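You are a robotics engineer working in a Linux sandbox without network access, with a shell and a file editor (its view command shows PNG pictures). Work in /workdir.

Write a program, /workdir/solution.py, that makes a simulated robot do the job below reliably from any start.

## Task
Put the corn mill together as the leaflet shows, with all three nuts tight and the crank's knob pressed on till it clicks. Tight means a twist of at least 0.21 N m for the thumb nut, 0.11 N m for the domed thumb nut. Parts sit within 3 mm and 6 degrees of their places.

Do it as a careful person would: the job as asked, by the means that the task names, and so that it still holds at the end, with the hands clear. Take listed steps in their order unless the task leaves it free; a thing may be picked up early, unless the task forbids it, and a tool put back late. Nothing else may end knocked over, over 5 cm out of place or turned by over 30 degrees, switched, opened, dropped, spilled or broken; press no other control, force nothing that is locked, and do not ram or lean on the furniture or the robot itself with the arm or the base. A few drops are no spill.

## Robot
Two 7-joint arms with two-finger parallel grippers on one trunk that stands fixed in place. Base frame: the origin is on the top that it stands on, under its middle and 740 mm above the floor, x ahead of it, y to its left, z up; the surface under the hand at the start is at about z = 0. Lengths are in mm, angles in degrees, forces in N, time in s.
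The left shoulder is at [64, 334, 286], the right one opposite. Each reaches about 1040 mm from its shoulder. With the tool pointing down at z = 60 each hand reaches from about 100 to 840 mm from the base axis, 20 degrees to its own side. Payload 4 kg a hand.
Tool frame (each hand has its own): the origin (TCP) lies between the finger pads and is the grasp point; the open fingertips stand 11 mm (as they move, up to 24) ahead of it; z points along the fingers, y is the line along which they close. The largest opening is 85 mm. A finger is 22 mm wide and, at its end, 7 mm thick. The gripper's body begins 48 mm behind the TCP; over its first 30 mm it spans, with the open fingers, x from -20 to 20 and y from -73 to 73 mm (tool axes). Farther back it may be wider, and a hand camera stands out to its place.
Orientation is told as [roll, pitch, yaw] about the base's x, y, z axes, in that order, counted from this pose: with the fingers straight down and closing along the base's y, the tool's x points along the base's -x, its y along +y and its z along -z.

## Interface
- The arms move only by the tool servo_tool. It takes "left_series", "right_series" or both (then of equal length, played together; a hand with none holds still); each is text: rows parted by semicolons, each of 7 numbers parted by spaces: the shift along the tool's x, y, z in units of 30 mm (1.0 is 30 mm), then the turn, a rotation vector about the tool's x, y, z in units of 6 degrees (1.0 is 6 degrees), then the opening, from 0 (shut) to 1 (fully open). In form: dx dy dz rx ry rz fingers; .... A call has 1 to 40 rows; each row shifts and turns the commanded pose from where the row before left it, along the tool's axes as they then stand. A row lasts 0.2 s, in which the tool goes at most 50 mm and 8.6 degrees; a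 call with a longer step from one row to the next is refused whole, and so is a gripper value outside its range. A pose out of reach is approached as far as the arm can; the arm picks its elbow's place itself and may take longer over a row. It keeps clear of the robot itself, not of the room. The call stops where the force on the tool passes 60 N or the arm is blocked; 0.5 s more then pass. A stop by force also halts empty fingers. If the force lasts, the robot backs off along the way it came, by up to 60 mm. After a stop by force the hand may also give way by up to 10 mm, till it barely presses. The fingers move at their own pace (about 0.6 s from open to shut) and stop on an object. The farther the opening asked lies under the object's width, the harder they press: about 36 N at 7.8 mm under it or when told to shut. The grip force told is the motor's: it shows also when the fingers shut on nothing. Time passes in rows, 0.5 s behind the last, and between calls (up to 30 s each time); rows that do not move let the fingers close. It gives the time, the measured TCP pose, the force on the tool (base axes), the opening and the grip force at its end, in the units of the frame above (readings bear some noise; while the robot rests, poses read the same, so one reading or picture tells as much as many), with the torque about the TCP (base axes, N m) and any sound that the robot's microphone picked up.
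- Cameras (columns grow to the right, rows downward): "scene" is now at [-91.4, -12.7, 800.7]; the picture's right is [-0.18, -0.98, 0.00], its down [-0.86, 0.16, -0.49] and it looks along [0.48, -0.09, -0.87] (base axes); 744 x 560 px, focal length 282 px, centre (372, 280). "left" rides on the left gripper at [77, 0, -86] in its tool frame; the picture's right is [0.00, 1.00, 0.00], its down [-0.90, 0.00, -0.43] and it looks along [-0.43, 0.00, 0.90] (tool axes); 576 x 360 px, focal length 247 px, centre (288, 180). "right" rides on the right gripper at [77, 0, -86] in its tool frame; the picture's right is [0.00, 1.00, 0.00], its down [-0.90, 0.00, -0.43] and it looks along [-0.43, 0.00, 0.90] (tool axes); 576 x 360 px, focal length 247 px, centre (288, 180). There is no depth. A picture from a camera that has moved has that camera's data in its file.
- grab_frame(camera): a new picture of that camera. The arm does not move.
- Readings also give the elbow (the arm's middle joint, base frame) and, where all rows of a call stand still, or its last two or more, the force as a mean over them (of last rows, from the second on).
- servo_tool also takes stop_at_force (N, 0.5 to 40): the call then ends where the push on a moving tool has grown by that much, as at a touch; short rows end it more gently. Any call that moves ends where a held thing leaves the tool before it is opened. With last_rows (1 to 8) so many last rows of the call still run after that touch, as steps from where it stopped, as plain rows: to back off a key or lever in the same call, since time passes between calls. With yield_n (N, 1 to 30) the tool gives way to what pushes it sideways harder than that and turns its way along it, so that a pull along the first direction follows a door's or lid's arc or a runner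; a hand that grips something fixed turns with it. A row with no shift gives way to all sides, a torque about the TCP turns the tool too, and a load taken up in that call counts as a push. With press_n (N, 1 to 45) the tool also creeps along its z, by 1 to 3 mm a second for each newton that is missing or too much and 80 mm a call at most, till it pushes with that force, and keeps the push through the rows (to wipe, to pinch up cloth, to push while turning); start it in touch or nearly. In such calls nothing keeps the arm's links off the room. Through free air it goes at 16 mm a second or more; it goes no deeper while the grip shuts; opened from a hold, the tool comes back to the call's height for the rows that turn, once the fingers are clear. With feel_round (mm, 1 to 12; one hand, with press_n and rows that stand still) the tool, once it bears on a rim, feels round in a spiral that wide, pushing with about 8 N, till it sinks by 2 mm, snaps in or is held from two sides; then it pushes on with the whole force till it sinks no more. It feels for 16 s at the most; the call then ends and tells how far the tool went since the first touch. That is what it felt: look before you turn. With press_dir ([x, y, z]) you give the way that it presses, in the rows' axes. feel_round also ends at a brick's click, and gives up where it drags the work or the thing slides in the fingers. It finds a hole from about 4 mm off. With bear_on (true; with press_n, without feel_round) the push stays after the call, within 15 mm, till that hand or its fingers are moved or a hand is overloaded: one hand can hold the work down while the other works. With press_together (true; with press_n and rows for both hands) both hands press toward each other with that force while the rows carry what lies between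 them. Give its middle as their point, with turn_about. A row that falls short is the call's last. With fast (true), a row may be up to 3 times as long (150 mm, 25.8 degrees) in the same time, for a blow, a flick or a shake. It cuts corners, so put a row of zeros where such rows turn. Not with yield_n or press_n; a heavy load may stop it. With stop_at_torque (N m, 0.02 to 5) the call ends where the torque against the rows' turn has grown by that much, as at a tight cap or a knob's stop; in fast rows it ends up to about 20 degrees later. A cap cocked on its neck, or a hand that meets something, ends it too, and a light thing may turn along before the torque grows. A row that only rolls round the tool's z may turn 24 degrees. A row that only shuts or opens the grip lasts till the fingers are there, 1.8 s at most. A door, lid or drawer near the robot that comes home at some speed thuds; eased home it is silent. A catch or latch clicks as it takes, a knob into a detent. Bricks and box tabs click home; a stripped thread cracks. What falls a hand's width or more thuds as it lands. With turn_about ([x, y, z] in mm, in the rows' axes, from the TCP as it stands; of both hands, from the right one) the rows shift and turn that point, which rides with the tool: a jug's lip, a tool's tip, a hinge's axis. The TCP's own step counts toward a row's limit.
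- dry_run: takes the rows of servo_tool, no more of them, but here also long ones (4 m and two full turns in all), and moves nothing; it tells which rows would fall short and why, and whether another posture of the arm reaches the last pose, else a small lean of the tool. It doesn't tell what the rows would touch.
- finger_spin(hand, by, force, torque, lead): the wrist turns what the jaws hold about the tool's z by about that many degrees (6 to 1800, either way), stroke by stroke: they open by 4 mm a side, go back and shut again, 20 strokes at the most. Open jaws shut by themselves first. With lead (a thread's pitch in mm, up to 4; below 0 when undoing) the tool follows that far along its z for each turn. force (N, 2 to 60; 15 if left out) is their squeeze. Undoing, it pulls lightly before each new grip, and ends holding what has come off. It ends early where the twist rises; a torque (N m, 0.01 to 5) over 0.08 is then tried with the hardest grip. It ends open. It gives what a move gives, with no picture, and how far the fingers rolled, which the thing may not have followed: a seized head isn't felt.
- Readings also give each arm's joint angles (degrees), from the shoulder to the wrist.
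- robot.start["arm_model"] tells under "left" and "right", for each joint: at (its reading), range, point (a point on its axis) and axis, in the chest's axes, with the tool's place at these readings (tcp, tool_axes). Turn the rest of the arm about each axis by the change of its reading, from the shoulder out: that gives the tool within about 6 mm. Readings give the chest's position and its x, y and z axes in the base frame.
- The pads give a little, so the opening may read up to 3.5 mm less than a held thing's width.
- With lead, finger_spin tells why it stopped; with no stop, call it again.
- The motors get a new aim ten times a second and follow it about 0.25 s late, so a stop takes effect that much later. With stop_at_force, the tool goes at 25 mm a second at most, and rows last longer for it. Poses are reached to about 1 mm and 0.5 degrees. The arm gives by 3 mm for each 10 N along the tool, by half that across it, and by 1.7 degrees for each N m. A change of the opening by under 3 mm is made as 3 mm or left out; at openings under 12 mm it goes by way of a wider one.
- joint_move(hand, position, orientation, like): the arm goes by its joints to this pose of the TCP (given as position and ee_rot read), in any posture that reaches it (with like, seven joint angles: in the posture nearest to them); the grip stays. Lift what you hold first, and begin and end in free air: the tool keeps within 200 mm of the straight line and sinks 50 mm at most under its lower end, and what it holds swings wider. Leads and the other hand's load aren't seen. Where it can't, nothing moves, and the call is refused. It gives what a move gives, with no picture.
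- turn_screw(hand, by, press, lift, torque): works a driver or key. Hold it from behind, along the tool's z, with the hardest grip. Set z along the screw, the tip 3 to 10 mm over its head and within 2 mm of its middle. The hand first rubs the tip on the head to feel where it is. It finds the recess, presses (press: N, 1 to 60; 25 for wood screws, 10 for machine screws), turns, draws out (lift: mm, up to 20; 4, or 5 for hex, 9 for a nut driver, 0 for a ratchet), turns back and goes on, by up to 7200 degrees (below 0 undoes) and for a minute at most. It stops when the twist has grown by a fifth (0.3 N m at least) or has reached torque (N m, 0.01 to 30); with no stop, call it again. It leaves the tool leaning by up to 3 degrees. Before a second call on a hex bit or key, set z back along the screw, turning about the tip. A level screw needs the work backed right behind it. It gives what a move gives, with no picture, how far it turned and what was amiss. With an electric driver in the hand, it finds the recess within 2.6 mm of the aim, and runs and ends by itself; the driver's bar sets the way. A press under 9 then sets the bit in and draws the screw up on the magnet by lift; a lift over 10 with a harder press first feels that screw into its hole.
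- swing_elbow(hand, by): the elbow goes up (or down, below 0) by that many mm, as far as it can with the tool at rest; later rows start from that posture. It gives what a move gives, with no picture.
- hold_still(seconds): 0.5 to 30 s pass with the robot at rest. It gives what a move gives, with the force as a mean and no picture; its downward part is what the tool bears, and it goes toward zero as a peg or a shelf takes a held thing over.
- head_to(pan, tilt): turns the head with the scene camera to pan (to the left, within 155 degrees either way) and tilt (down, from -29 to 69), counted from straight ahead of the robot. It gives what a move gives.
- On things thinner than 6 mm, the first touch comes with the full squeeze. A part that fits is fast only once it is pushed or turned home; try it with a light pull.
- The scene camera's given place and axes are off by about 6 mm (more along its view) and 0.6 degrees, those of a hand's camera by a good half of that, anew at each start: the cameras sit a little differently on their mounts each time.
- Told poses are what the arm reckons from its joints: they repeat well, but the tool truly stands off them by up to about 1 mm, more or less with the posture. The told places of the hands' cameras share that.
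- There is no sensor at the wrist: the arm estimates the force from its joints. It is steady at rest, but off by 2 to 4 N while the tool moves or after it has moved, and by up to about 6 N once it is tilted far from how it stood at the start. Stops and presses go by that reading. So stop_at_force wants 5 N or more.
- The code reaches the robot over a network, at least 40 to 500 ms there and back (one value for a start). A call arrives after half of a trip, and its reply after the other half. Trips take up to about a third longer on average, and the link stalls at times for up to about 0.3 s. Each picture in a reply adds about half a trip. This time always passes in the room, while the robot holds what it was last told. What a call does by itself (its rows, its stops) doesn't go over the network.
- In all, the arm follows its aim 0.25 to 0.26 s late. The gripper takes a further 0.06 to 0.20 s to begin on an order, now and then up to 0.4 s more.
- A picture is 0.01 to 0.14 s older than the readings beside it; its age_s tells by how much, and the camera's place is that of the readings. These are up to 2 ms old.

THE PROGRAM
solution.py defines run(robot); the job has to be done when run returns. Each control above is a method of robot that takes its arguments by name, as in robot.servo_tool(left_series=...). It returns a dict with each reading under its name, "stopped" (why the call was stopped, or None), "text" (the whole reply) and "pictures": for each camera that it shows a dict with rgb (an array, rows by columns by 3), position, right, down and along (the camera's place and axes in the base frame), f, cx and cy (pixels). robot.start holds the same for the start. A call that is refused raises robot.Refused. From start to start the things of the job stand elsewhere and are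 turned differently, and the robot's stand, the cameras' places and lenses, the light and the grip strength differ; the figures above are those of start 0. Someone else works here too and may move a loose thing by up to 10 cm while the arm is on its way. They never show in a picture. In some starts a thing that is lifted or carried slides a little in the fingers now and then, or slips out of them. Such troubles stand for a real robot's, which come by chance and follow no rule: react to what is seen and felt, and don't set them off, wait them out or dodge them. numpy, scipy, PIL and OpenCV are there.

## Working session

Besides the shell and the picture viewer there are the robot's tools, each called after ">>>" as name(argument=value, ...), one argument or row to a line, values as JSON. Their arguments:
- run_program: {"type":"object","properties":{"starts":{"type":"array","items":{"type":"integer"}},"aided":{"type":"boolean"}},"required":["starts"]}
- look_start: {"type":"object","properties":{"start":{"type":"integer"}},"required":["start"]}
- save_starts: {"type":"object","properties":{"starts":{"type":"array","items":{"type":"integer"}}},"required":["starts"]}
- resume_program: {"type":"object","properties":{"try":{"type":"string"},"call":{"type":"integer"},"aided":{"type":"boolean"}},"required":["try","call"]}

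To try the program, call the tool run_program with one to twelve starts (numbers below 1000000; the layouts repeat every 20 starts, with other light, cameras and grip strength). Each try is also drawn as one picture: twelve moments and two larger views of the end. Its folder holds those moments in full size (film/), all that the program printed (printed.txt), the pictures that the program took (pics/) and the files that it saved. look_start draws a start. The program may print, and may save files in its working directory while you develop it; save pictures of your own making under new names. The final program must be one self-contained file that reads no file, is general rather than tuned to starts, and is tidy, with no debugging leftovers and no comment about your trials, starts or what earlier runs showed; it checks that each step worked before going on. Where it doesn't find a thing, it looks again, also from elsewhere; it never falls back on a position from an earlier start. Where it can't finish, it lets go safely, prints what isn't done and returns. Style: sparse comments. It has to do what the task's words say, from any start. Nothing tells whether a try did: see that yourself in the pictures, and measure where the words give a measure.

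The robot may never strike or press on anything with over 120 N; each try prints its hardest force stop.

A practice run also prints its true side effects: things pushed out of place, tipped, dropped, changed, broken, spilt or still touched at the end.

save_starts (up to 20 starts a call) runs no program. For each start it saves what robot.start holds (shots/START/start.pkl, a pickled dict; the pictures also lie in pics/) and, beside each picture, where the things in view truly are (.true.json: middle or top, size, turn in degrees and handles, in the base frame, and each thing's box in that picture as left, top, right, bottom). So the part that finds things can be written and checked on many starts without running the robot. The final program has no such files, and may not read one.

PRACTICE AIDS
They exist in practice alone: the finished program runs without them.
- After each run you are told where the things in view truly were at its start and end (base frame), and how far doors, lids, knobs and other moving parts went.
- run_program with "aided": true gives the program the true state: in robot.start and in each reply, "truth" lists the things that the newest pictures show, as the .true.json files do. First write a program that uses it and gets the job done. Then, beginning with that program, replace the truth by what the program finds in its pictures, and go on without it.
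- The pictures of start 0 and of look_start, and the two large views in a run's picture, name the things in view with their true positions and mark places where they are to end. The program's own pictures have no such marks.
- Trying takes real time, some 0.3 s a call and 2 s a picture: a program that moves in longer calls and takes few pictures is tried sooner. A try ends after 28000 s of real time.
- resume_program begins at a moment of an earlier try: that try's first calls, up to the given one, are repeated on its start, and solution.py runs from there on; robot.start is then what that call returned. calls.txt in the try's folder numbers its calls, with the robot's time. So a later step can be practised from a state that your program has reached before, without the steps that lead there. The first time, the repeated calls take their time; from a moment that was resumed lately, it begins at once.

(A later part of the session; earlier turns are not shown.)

```bash
cd /workdir && ls && wc -l src/*.py && ls dev old && cat src/i_plan.py
```

```text
dev
m.png
m0.png
m1.png
old
pics
runs
shots
show2.py
show_truth.py
solution.py
src
start0
    93 src/a_geom.py
   181 src/b_solid.py
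    49 src/c_models.py
   102 src/d_kin.py
   338 src/e_motion.py
   102 src/f_view.py
   103 src/g_fit.py
   285 src/h_find.py
   222 src/i_plan.py
   280 src/j_scout.py
   276 src/k_job.py
   291 src/l_steps.py
  2322 total
dev:
base.py
build.py
bundle.pkl
bundle.py
cands0.pkl
cands1.pkl
chk_survey.py
close.pkl
crops.py
data.py
drops.py
dry.py
dry_rest.py
fake.py
feats0.pkl
feats1.pkl
grid.py
harness.py
ims.pkl
inhand.py
inhand2.py
kin.py
layouts.pkl
layouts.py
lib.py
logs.py
mk_cands.py
mk_close.py
mk_feats.py
mon.sh
mont.py
params.py
refusals.py
run_aided.py
run_dev.py
run_drop.py
run_scout.py
run_side.py
run_survey.py
show_ims.py
side.py
slides.py
survey_core.py
svy.py
t_boost.py
t_col.py
t_crank.py
t_dr.py
t_find.py
t_fit.py
t_ident.py
t_leaf.py
t_leaf2.py
t_map.py
t_pads.py
t_park.py
t_plan.py
t_rest.py
t_spot.py
t_table.py
tl.py
why.py

old:
src014
src015
src015b
src016


# ---------------------------------------------------------------- choosing grips

def pitched(*angles):
    return [(0, angle) for angle in angles]


# How each part can come to rest, as roll and pitch; the handiest way first.
RESTS = {DRAWER: [(0, 0), (-90, 0), (-3.1, 90), (-3.1, -90), (-4, 180)], RING_BURR: pitched(0, 90, 180), SPINDLE: pitched(92.1),
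         CONE_BURR: pitched(0, 106.2, 180), HOPPER: pitched(0, 63, 180), SLEEVE: pitched(0, 90),
         BUSH: pitched(0, 90, 69.4, 180), THUMB_NUT: pitched(0, 90, 180), SETTING_RING: pitched(0, 90),
         CRANK: [(0, 0), (90, 0), (-90, 0), (0, 193)], DOMED_NUT: pitched(0, 90, 180), KNOB: pitched(0, 83, 180),
         CASE: pitched(0), HOLDER: pitched(0), BRIDGE: [(0, 0), (90, 0)]}
HOVER = 95.0


class Grip:
    """A way to hold a part, given by the pose of the fingertips' middle in the part's frame."""

    def __init__(self, tip, width, tilt, cost=0.0):
        self.T = tip @ shift(z=-fingertip(width))
        self.width, self.wide, self.tilt, self.cost = width, min(width + 16, FULL_GAP), tilt, cost
        self.hand = np.vstack([hand_spheres(self.wide), hand_spheres(width)[:24]])


def grips(at, width, tilts=(0, 15, 30, 45), yaws=(0,), past=22.0, cost=0.0, best=0.0, frame=np.eye(4)):
    """Grips whose pads cover the upright through `at`, end at its height, and reach no farther than `past` beyond it."""
    found = []
    for yaw, tilt in itertools.product(yaws, tilts):
        cos, sin = abs(math.cos(math.radians(tilt))), math.sin(math.radians(tilt))
        ahead, up = 11 * cos - max(11 * (cos ** 2 - sin ** 2), 22 * cos - past), math.copysign(11 * sin, 90 - tilt)
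        for side in (1, -1) if tilt % 180 else (1,):
            tip = frame @ shift(*at) @ turn(Z, yaw) @ tool_pose((side * ahead, 0, up), 0, side * tilt)
            found.append(Grip(tip, width, side * tilt, cost + abs(tilt - best) / 3))
    return found


def lying_grips(low, width, past):
    """Grips on a round part that lies on its side, slanting so that it can be stood up."""
    return grips((0, 0, low), width, (40, 50, 60), past=past, cost=3)


def righting_grips(low, high, width, past):
    """Grips that move a round part as it lies, or take it from underneath."""
    return grips((0, 0, low), width, (90,), past=past) + grips((0, 0, high), width, (110, 122, 135, 160, 180), past=past)


def end_grips(length, past):
    """Grips on the two ends of a round part that has rolled up against something."""
    return grips((0, 0, -past), length, (0,), cost=25, frame=shift(z=length / 2) @ turn(X, 90))


def stabbing(at, depth, yaw, tilt, most=np.inf):
    """The pose of fingertips that point through `at` and end this depth under it."""
    bite = (depth - 11 * abs(math.sin(math.radians(tilt)))) / math.cos(math.radians(tilt))
    return tool_pose(at, yaw, tilt) @ shift(z=min(bite, most))


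# Grips that put a part on the mill, and those that only move it about on the table.
GRIPS = {
    DRAWER: [grip for x in (-20, 20) for grip in grips((x, -42.5, 30), 7.8, (0, 20, 40), (0, 180))]
            + [grip for x in (-37.6, 37.6) for grip in grips((x, -22, 21), 5, (0, 20), (90, 270), cost=8)],
    RING_BURR: grips((0, 0, 9.5), 55.6) + lying_grips(9.5, 55.6, 22),
    SPINDLE: grips((0, 0, 94), 9.8, (0, 30, 60)) + grips((0, 0, 88), 9.8, (45, 55, 65), past=5.2, cost=3),
    CONE_BURR: grips((0, 0, 19), 21.4) + grips((0, 0, 19), 21.4, (50, 60, 70), past=8, cost=3),
    HOPPER: grips((0, 51.3, 43.5), 4.8) + grips((0, -51.3, 43.5), 4.8),
    SLEEVE: grips((0, 0, 48), 19.8) + lying_grips(46, 19.8, 8.4),
    BRIDGE: grips((0, 0, 2), 32) + [grip for x in (-58, 58) for grip in grips((x, 0, 2), 32, cost=15)],
    BUSH: grips((0, 0, 13.5), 26.8) + lying_grips(13.5, 26.8, 11.5),
    THUMB_NUT: grips((0, 0, 3), 29.4) + lying_grips(2, 29.4, 12.5),
    SETTING_RING: grips((0, 0, 2), 33.3) + lying_grips(2, 33.3, 14.5),
    CRANK: grips((36, 0, 2), 13.8, (0, 15, 30), (0, 180)),
    DOMED_NUT: grips((0, 0, 2), 24.7, (0,)) + grips((0, 0, 1.6), 24.7, (15, 30)) + lying_grips(1.6, 24.7, 10.5),
    KNOB: grips((0, 0, 22), 31.8, (0,)) + grips((0, 0, 21), 31.8, (25, 35, 45, 55, 65), past=13, cost=8, best=42),
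}
SPARE_GRIPS = {
    DRAWER: grips((0, 63, 19), 5, (0,), (0, 180), cost=8)
            + [grip for x in (-37.6, 37.6) for grip in grips((x, 15, 21), 5, (0, 40, 52), (90, 270), cost=8)]
            + [grip for x in (-20, 20) for grip in grips((x, -42.5, 30), 7.8, (52,), (0, 180))]
            + grips((0, 0, 51), 17.4, (0, 40, 52), (0, 90, 180, 270), cost=20, frame=shift(z=23.5) @ turn(X, 90)),
    RING_BURR: righting_grips(2, 17, 55.6, 12) + end_grips(25.8, -10),
    SPINDLE: grips((0, 0, 65), 9.8, (90,), past=5.7),
    CONE_BURR: grips((0, 0, 19.5), 21.4, (90, 105), past=7) + grips((0, 0, 12), 37.4, (125, 140, 160, 180)),
    HOPPER: grips((0, 0, 12), 66, (110, 122, 135)),
    SLEEVE: grips((0, 0, 30), 19.8, (90,), past=8.4) + end_grips(76, 2),
    BRIDGE: [grip for x in (-75, 75) for grip in grips((x, 0, 2), 32, (0, 30), cost=20)],
    BUSH: righting_grips(7, 22.2, 26.8, 11.5) + end_grips(23.6, 2),
    THUMB_NUT: righting_grips(-2, 13.3, 29.4, 12.5) + end_grips(14.8, 5),
    SETTING_RING: grips((0, 0, -3), 33.3, (90,), past=12) + end_grips(15.6, 6),
    CRANK: grips((PIN_X, 0, 12.5), 7.8, (40, 50, 60), (90, 270), past=8, cost=8)
           + [grip for roll in (-90, 90) for grip in grips((0, 0, -6), 11.8, (0, 30), (0, 180), frame=shift(36, 0, 6) @ turn(X, roll))],
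    DOMED_NUT: righting_grips(-5, 15, 24.7, 10.5) + end_grips(19, 4),
    KNOB: righting_grips(22, 43.3, 31.8, 12) + end_grips(44.8, 3),
}
FORKS = [Grip(stabbing((PIN_X, 0, 6), 14, by + 180 * (tilt > 0), tilt, 9), 22, tilt, abs(by) / 8)
         for by in (0, 15, -15, 30, -30, 45, -45) for tilt in (45, 60, 72, -60, -72)]


class Plan:
    """An arm, a grip, and the tool's pose in the part's frame."""

    def __init__(self, cost, arm, grip, hold):
        self.cost, self.arm, self.grip, self.hold = cost, arm, grip, hold


def strain(arm, tool, top, hand, ignore, least=1.5):
    """How awkward it is to come straight down to this tool pose from that height: inf if it cannot be done."""
    corner = 2.6 * abs(tool[2, 0] * tool[2, 2])  # by which a slanting pad stands out of its spheres
    if (apply(tool, hand[:, :3])[:, 2] - hand[:, 3]).min() < max(corner, 0.3):
        return np.inf
    ends = [arm.chain.posture(raised(tool, h)) for h in (0, top)]
    if ends[0] is None or ends[1] is None or np.abs(ends[0] - ends[1]).max() > 60:
        return np.inf
    qs = [arm.chain.refine(raised(tool, h), ends[0] + (ends[1] - ends[0]) * h / top) for h in (0, 8, *np.arange(20, top, 22), top)]
    if any(q is None for q in qs):
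        return np.inf
    qs = np.array(qs)
    free, slack = arm.room.clearance(arm, qs, hand, ignore, other=False).min(), arm.chain.slack(qs)
    if free < least or slack < 3:
        return np.inf
    crowding = max(280 - np.linalg.norm((tool[:3, 3] - arm.twin.foot)[:2]), 0) / 8
    return (max(15 - free, 0) + 60 / slack + max(np.abs(qs[:, 6]).max() - 70, 0) / 10 + max(45 - qs[:, 3].min(), 0) / 3
            + crowding + arm.reluctance(tool))


def best_spin(arm, thing, T, hold, hand, top, ignore=(), least=1.5):
    """Of the turns about its axis that the thing allows at T, the one that strains the arm least: (strain, turn)."""
    def cost(spin):
        tool = T @ spin @ hold
        sideways, slant = abs(tool[2, 1]), angle_between(tool[:3, 2], -Z)
        if sideways > 0.3 or slant > 71:
            return np.inf
        return strain(arm, tool, top, hand, [thing, *ignore], least) + 40 * sideways + max(slant - 55, 0)
    return min(((cost(spin), spin) for spin in (turn(Z, angle) for angle in range(0, 360, thing.model.period or 15))), key=first)


def ways_to_take(thing, arms, choice, ignore=()):
    """Plans to pick the thing up, those with the plainest grips first."""
    for grip, arm in itertools.product(sorted(choice, key=lambda grip: grip.cost), arms):
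        cost, spin = best_spin(arm, thing, thing.T, grip.T, grip.hand, HOVER, ignore, 2.5)
        if cost < np.inf:
            yield Plan(grip.cost + cost, arm, grip, spin @ grip.T)


def plan_move(takes, thing, goal, top, ignore=()):
    """The best of these plans for lowering the thing onto the goal from that height, or None."""
    best = np.inf, None
    for plan in takes:
        if best[0] < plan.grip.cost + 4:
            break
        cost = plan.cost + best_spin(plan.arm, thing, goal, plan.grip.T, plan.grip.hand, top, ignore)[0]
        best = min(best, (cost, plan), key=first)
    return best[1]


def restings(model, place, rest):
    """The poses, one for each way of facing, in which a part can rest so at this place."""
    yaws = range(0, 360, 45) if model.period or rest[1] % 180 else (0,)
    return [shift(*place[:2]) @ turn(Z, yaw) @ top_view(model, rest)[0] for yaw in yaws]


def rests_up_to(thing):
    """The rests that are handier than the one that the thing is in, and that one."""
    rests = RESTS[thing.model]
    return rests[:1 + np.argmax([top_view(thing.model, rest)[0][2, :3] @ thing.T[2, :3] for rest in rests])]


def upright_grips(model):
    return [grip for grip in GRIPS[model] if grip.tilt == 0]


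def plan_from_above(thing, arms):
    plan = min(ways_to_take(thing, arms, upright_grips(thing.model)), key=lambda plan: plan.cost, default=None)
    if plan is None:
        raise NoPlan(f'the {thing.name} is out of reach')
    return plan


def plan_drag(thing, arms):
    """An arm, its pose with a fingertip on the thing, and a shift that draws the thing into the open or tips it upright."""
    room, hull, hand = arms[0].room, thing.hull, hand_spheres(0)
    below = hull[np.linalg.norm((hull - hull.mean(0))[:, :2], axis=1) < 10]

    def space(points):
        return min(room.edge_distance(points).min(), room.open_space(points, thing).min(), 80)

    def worth(way):
        rolling = 0 if thing.T[2, 2] > 0.9 else abs(way @ thing.T[:3, 1]) - 2 * way @ thing.T[:3, 2]
        return space(hull + way) - space(hull) + rolling
    ways = [way for way in circle(70, 0, 28)[:, :3] if len(below) and worth(way) > 15
            and all(space(hull + share * way) > min(space(hull), 5) - 0.5 for share in (0.2, 0.5, 1))]
    for way in sorted(ways, key=worth, reverse=True)[:4]:
        tools = [tool_pose([*hull.mean(0)[:2], below[:, 2].max()], yaw, tilt) @ shift(-11 * np.sign(tilt), 0, -fingertip(0))
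                 for yaw in range(0, 360, 45) for tilt in (20, -20, 40, -40)]
        cost, arm, tool = min(((sum(strain(arm, T, HOVER, hand, [thing]) for T in (tool, shift(*way) @ tool)), arm, tool)
                               for arm in arms for tool in tools), key=first)
        if cost < np.inf:
            return arm, tool, way
    raise NoPlan(f'no grip suits the {thing.name}')


def hanging(yaw, sag):
    """The crank's pose on the case; its end sags by the play that it has on the spindle."""
    return shift(z=190) @ turn(Z, yaw) @ shift(12) @ turn(Y, sag) @ shift(-12)


def plan_fork(arms, crank, level):
    """How one hand forks the end of the crank, lying level at that pose, and leaves the other room to turn the nut."""
    hand, best = hand_spheres(40), Plan(np.inf, None, None, None)
    nut_hold = raised(level, 13) @ upright_grips(DOMED_NUT)[0].T
    for arm in arms:
        turning = [arm.twin.chain.posture(raised(nut_hold @ turn(Z, yaw), h)) for yaw in range(0, 360, 45) for h in (0, 70)]
        turning = np.array([q for q in turning if q is not None])
        for grip in FORKS if len(turning) > 8 else ():
            cost = grip.cost + strain(arm, level @ grip.T, 60, hand, [crank])
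            if cost < best.cost:
                gap = gaps(arm.twin.body(turning, hand[::2]), arm.body(arm.chain.posture(level @ grip.T), hand[::2])).min()
                cost += max(70 - gap, 0) / 2
                if gap > 25 and cost < best.cost:
                    best = Plan(cost, arm, grip, grip.T)
    return best
```

```bash
cd /workdir && cat src/e_motion.py
```

```text
# ---------------------------------------------------------------- room and motion

def load_spheres(model, in_hand):
    return np.c_[apply(in_hand, model.hull), np.full(len(model.hull), 1.5)]


def gaps(some, others):
    """The least gap between two sets of spheres (centres by posture, radii), for each posture."""
    (a, ra), (b, rb) = some, others
    return (np.linalg.norm(a[:, :, None] - b[:, None], axis=-1) - ra[:, None] - rb).min((1, 2))


class Room:
    """The table with its two walls, and everything that stands on it."""
    HALF = np.array([400.0, 600.0])

    def __init__(self):
        self.table, self.inventory, self.arms, self.mast, self.sounds = None, [], [], Thing(MAST, np.eye(4)), ''
        self.errand = None  # the arm that set out last, and where to
        self.floor = 290.0  # the arms travel above this, as things not yet found may be that tall

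    @property
    def things(self):
        """The things whose places are known."""
        return [thing for thing in self.inventory if not thing.root.lost]

    @property
    def loose(self):
        return [thing for thing in self.things if thing.base is None and thing.model not in (CASE, HOLDER, LEAFLET)]

    def the(self, model):
        return next(thing for thing in self.inventory if thing.model is model)

    def wall_distance(self, points):
        p = apply(inverse(self.table), points)
        return np.minimum(self.HALF[0] - p[..., 0], self.HALF[1] + p[..., 1])

    def edge_distance(self, points):
        return (self.HALF - np.abs(apply(inverse(self.table), points)[..., :2])).min(-1)

    def fixed_distance(self, points):
        """Distance to the mast and to the arms' pedestals."""
        d = MAST.distance(points)
        for arm in self.arms:
            d = np.minimum(d, PEDESTAL.distance(points - arm.foot))
        return d

    def open_space(self, points, but=None):
        return np.min([self.fixed_distance(points)] + [thing.distance(points) for thing in self.things if thing is not but], 0)

    def has_space_for(self, thing):
        return self.edge_distance(thing.centre) > -15 and self.fixed_distance(thing.hull).min() > -5

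    def look(self, arm=None):
        """A new picture from that arm's camera, or from the head's."""
        name = arm.name if arm else 'scene'
        picture = self.arms[0].robot.grab_frame(camera=name)['pictures'][name]
        return self.view(picture, arm)

    def view(self, picture, arm=None):
        view = View(picture)
        if arm:
            view.tool, view.T = arm.T, arm.T @ arm.camera
        parts = [a.chain.spheres(a.q, hand_spheres(a.gap)) for a in self.arms]
        centres, radii = np.vstack([c[0] for c, _ in parts]), np.concatenate([r for _, r in parts]) + 1.2
        ahead = np.linalg.norm(centres - view.eye, axis=1) > radii + 20
        view.arm, view.spheres = arm, (centres[ahead], radii[ahead])
        return view

    def clearance(self, arm, qs, hand, ignore=(), other=True):
        """Free space round the arm at each posture. Walls get a margin, unless the first ignored thing is as near."""
        centres, radii = arm.chain.spheres(qs, hand)
        links = len(radii) - len(hand)
        radii[:links] += 5
        d = SHOULDER.distance(centres - arm.twin.foot)
        for distance in self.wall_distance, self.fixed_distance:
            margins = np.full(len(radii), 11.0)
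            if ignore:
                margins[links:] = np.minimum(11, distance(ignore[0].hull).min() - 4 + np.maximum(-hand[:, 2], 0) / 8)
            d = np.minimum(d, distance(centres) - margins)
        d[:, :3] = np.inf
        d[:, 3:links] = np.minimum(d[:, 3:links], centres[:, 3:links, 2])
        for thing in self.things:
            if thing not in ignore and thing is not arm.load:
                near = np.linalg.norm(centres - thing.centre, axis=-1) < thing.model.radius + radii + 60
                if near.any():
                    d[near] = np.minimum(d[near], thing.distance(centres[near]))
        free = np.minimum((d - radii).min(1), gaps((centres[:, links:], radii[links:]), (centres[:, :5], radii[:5] - 8)))
        if other:
            free = np.minimum(free, gaps((centres, radii + 10), arm.twin.body(arm.twin.q)))
        return np.minimum(free, 60.0)


class Arm:
    PARK = np.array([0.0, -22.0, 0.0, 100.0, 0.0, 102.0, 0.0])
    HIGH = (5, 85), (-5, 95), (15, 60), (-22, 100), (-10, 80)

    def __init__(self, robot, name, room):
        self.robot, self.name, self.room = robot, name, room
        self.chain = Chain(robot.start['arm_model'][name], np.array(robot.start['chest position']))
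        self.foot = self.chain.shoulder * [1, 1, 0]
        self.load, self.grip, self.opening, self.busy, self.setbacks = None, None, 1.0, False, []
        self.read(robot.start)
        self.aim, self.lens = self.T, View(robot.start['pictures'][name])
        self.camera = inverse(self.T) @ self.lens.T
        room.arms.append(self)

    @property
    def twin(self):
        return self.room.arms[self is self.room.arms[0]]

    def read(self, reply):
        def get(key):
            return np.array(reply[f'{self.name}_{key}'], float)
        self.reply = reply
        R = Rotation.from_euler('xyz', get('ee_rot'), degrees=True).as_matrix() @ FINGERS_DOWN
        self.T, self.q, self.gap = pose(R, get('position')), get('joint angles'), float(get('finger_gap'))
        self.force, self.torque = get('contact_force'), get('wrist_torque')  # dev
        self.squeeze = float(get('finger_force'))

    def call(self, tool, **arguments):
        try:
            reply = getattr(self.robot, tool)(**arguments)
        except self.robot.Refused as refusal:
            self.take_in(self.robot.hold_still(seconds=0.5))
            self.aim = self.T
            raise NoWay(f'the {self.name} arm refuses: {refusal}') from refusal
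        return self.take_in(reply)

    def take_in(self, reply):
        self.room.sounds += str(reply.get('heard', ''))
        for arm in self.room.arms:
            arm.read(reply)
        for arm in self.room.arms:
            if arm.load and (arm.gap < arm.grip.width - 3.5 or arm is self and 'left the tool' in (reply['stopped'] or '')):
                thing, arm.load, arm.aim = arm.load, None, arm.T
                thing.ride_on(None)
                thing.lost = True
                raise Trouble(f'the {thing.name} slipped out of the fingers')
        return reply

    def reluctance(self, tool):
        """What counts against a tool pose after setbacks thereabouts; too many bar it."""
        cost = sum(2 + 2 * (np.linalg.norm(rotvec(inverse(T) @ tool)) < 20) for T in self.setbacks
                   if np.linalg.norm((T - tool)[:2, 3]) < 60)
        return cost if cost < 16 else np.inf

    def spheres(self):
        hand = hand_spheres(self.gap)
        if self.load is None:
            return hand
        return np.vstack([hand, load_spheres(self.load.model, self.load.own)])

    def body(self, qs, hand=None):
        """The arm's moving parts and its load, as the other arm has to reckon with them."""
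        if hand is None:
            hand = hand_spheres(self.gap)[::2] if self.busy else COARSE_HAND
        if self.load:
            hand = np.vstack([hand, [*apply(self.load.own, self.load.model.middle), self.load.model.radius]])
        centres, radii = self.chain.spheres(qs, hand)
        return centres[:, 1:], radii[1:]

    def rows(self, poses):
        rows, last = [], self.aim
        for T in poses:
            step = inverse(last) @ T
            rows.append(' '.join(f'{v:.5f}' for v in [*step[:3, 3] / 30, *rotvec(step) / 6, self.opening]))
            last = T
        return '; '.join(rows)

    def play(self, poses, **options):
        """Runs the tool through the poses; tells why it stopped, or None."""
        for i in range(0, len(poses), 40):
            chunk = poses[i:i + 40]
            reply = self.call('servo_tool', **{f'{self.name}_series': self.rows(chunk)}, **options)
            self.aim = chunk[-1]
            if reply['stopped'] or 'press_n' in options:
                self.aim = self.T
            if reply['stopped']:
                return reply['stopped']
        return None

    def line(self, *goals, step=40.0, degrees=8.0, **options):
        poses = [self.aim]
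        for goal in goals:
            poses += between(poses[-1], goal, step, degrees)
        return self.play(poses[1:], **options)

    def go(self, *goals, **options):
        """As line, where nothing should be in the way."""
        stopped = self.line(*goals, **options)
        if stopped:
            raise Trouble(f'the {self.name} arm was stopped: {stopped}')

    def press(self, force, poses, **options):
        """Runs through the poses while pushing down."""
        self.play(poses, press_n=force, press_dir=(-self.T[2, :3]).tolist(), **options)

    def fingers(self, gap):
        self.opening = float(np.clip(gap / FULL_GAP, 0, 1))
        return self.play([self.aim])

    def joint_way_is_free(self, a, b, hand, margin):
        n = 2 + int(np.abs(b - a).max() / 3)
        qs = np.linspace(a, b, n)
        centres, radii = self.chain.spheres(qs[[0, -1]], hand)
        floor = min(self.room.floor, (centres[..., 2] - radii)[:, 3:].min() - 3)
        centres, radii = self.chain.spheres(qs, hand)
        if (centres[..., 2] - radii)[:, 3:].min() < floor:
            return False
        free = self.room.clearance(self, qs, hand)
        ramp = np.abs(qs - a).max(1) * 0.7, np.abs(qs - b).max(1) * 0.7
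        return bool(np.all(free >= np.minimum(margin, np.minimum(free[0] + ramp[0], free[-1] + ramp[1]) - 1)))

    def joint_way(self, goal, margin=20.0):
        """Postures that lead to the goal without touching anything, or None."""
        hand = self.spheres()

        def free(a, b):
            return self.joint_way_is_free(a, b, hand, margin)
        if free(self.q, goal):
            return [goal]
        vias = [v for v in self.vias(goal) if v is not None and self.chain.slack(v) > 0]
        vias = [v for v, room in zip(vias, self.room.clearance(self, np.array(vias), hand)) if room > margin]
        outs, ins = [v for v in vias if free(self.q, v)], [v for v in vias if free(v, goal)]

        def cost(way):  # a load is carried low
            heights = self.chain.forward(way[:-1])[0][:, 2, 3] * (self.load is not None)
            return np.abs(np.diff([self.q, *way], axis=0)).max(1).sum() + 30 * len(way) + (heights.max() + heights[0]) / 2
        ways = sorted(([a, goal] if a is b else [a, b, goal] for a in outs for b in ins), key=cost)
        return next((w for w in ways if len(w) == 2 or free(w[0], w[1])), None) or self.sampled_way(goal, free, margin)

    def vias(self, goal):
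        """Postures a little above the straight way to the goal, and drawn-in ones high over it."""
        ends = self.chain.forward([self.q, goal])[0][:, 2, 3]
        for share in 0, 0.25, 0.5, 0.75, 1:
            q = self.q + share * (goal - self.q)
            T = self.chain.forward(q)[0]
            for z in ends.mean() + 10, ends.max() + 5, ends.max() + 50:
                yield self.chain.refine(raised(T, z - T[2, 3]), q)
            for (lean, bend), roll in itertools.product(self.HIGH, {self.q[6], goal[6]}) if share % 0.5 == 0 else ():
                yield np.array([q[0], lean, 0, bend, 0, 180 - lean - bend, roll])

    def sampled_way(self, goal, free, margin):
        """Grows a tree of free steps from either end till the two meet."""
        random, hand = np.random.default_rng(0), self.spheres()
        trees = [[[self.q]], [[goal]]]
        spread = np.array([50, 40, 0, 40, 30, 30, 50])
        low, high = np.minimum(self.q, goal) - spread, np.maximum(self.q, goal) + spread
        low[1] = max(low[1], -25)
        for k in range(600):
            target = np.clip(random.uniform(low, high), *(self.chain.limits + [8, -8]).T)
            branch = min(trees[k % 2], key=lambda way: np.abs(way[-1] - target).max())
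            q = branch[-1] + (target - branch[-1]) * min(1, 35 / np.abs(target - branch[-1]).max())
            centres, radii = self.chain.spheres(q, hand)
            if (centres[0, :, 2] - radii).min() < 150 or self.chain.forward(q)[0][2, 2] > -0.3:
                continue
            if self.room.clearance(self, q, hand)[0] < margin or not free(branch[-1], q):
                continue
            trees[k % 2].append(branch + [q])
            other = min(trees[1 - k % 2], key=lambda way: np.abs(way[-1] - q).max())
            if free(q, other[-1]):
                rest, way = (branch + [q] + other[::-1])[::1 - 2 * (k % 2)], [self.q]
                while len(rest) > 1:
                    rest = rest[next(i for i in range(len(rest) - 1, 0, -1) if i == 1 or free(rest[0], rest[i])):]
                    way.append(rest[0])
                return way[1:]
        return None

    def joint_step(self, q, T=None, depth=0):
        T = self.chain.forward(q)[0] if T is None else T
        angles = Rotation.from_matrix(T[:3, :3] @ FINGERS_DOWN).as_euler('xyz', degrees=True)
        try:
            reply = self.call('joint_move', hand=self.name, position=T[:3, 3].tolist(), orientation=angles.tolist(),
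                              like=q.tolist())
        except NoWay:
            if depth == 2:
                raise
            self.joint_step((self.q + q) / 2, None, depth + 1)
            return self.joint_step(q, T, depth + 1)
        self.aim = self.T if reply['stopped'] else T
        return reply['stopped']

    def follow(self, way, T=None):
        for via in way:
            stopped = self.joint_step(via, T if via is way[-1] else None)
            if stopped:
                raise Trouble(f'the {self.name} arm was stopped: {stopped}')
            if np.abs(self.q - via).max() > 25 and via is not way[-1]:
                raise NoWay(f'the {self.name} arm took another posture')

    def back_out(self):
        """From a tight spot, takes the tool a short straight way into the open; tells whether it did."""
        hand = self.spheres()
        here = self.room.clearance(self, self.q, hand)[0]
        best = here + 15, None
        for way in unit(np.array(list(itertools.product((-1, 0, 1), (-1, 0, 1), (0.2, 1))))):
            qs = [self.chain.refine(shift(*way * far) @ self.T, self.q) for far in range(10, 101, 10)]
            if all(q is not None and self.chain.slack(q) > 0 for q in qs):
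                free = self.room.clearance(self, np.array(qs), hand)
                if free.min() > min(here, 20) - 1:
                    best = max(best, (free[-1] + way[2], way), key=first)
        if best[1] is not None:
            self.go(shift(*best[1] * 100) @ self.T, step=5, stop_at_force=12)
        return best[1] is not None

    def park(self, *twin_bodies):
        """Draws the arm in, turned so that it leaves room for the other arm in these postures."""
        goals = [np.r_[swing, self.PARK[1:6], np.clip(self.q[6], -120, 120)] for swing in range(-150, 151, 30)]

        def cost(goal):
            return sum(max(100 - gaps(body, self.body(goal)).min(), 0) for body in twin_bodies) + abs(goal[0]) / 10
        for goal in sorted(goals, key=cost):
            if np.abs(goal - self.q)[:6].max() < 12:
                return
            way = self.joint_way(goal) if self.room.clearance(self, goal, self.spheres())[0] > 25 else None
            if way:
                return self.follow(way)
        if self.back_out():
            self.park(*twin_bodies)

    def travel(self, T, then=()):
        """Takes the tool to T through free air. The other arm leaves room, also for the tool poses that follow."""
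        self.room.errand, qs = (self, T), [self.chain.posture(P) for P in (T, *then)]
        if qs[0] is None:
            raise NoWay(f'the {self.name} arm does not reach there')
        twin, ends = self.twin, np.array([q for q in qs if q is not None])
        needed = self.body(np.vstack([np.linspace(self.q, qs[0], 8)[1:], ends]))
        if not twin.busy and gaps(needed, twin.body(twin.q)).min() < 60:
            twin.park(needed, self.body(ends))
        if gaps(self.body(ends, hand_spheres(self.gap)), twin.body(twin.q)).min() < 5:
            raise NoWay(f'the {twin.name} arm is in the way')
        way = self.joint_way(qs[0]) or self.back_out() and self.joint_way(qs[0])
        if not way:
            raise NoWay(f'the {self.name} arm has no free way')
        self.follow(way, T)
```

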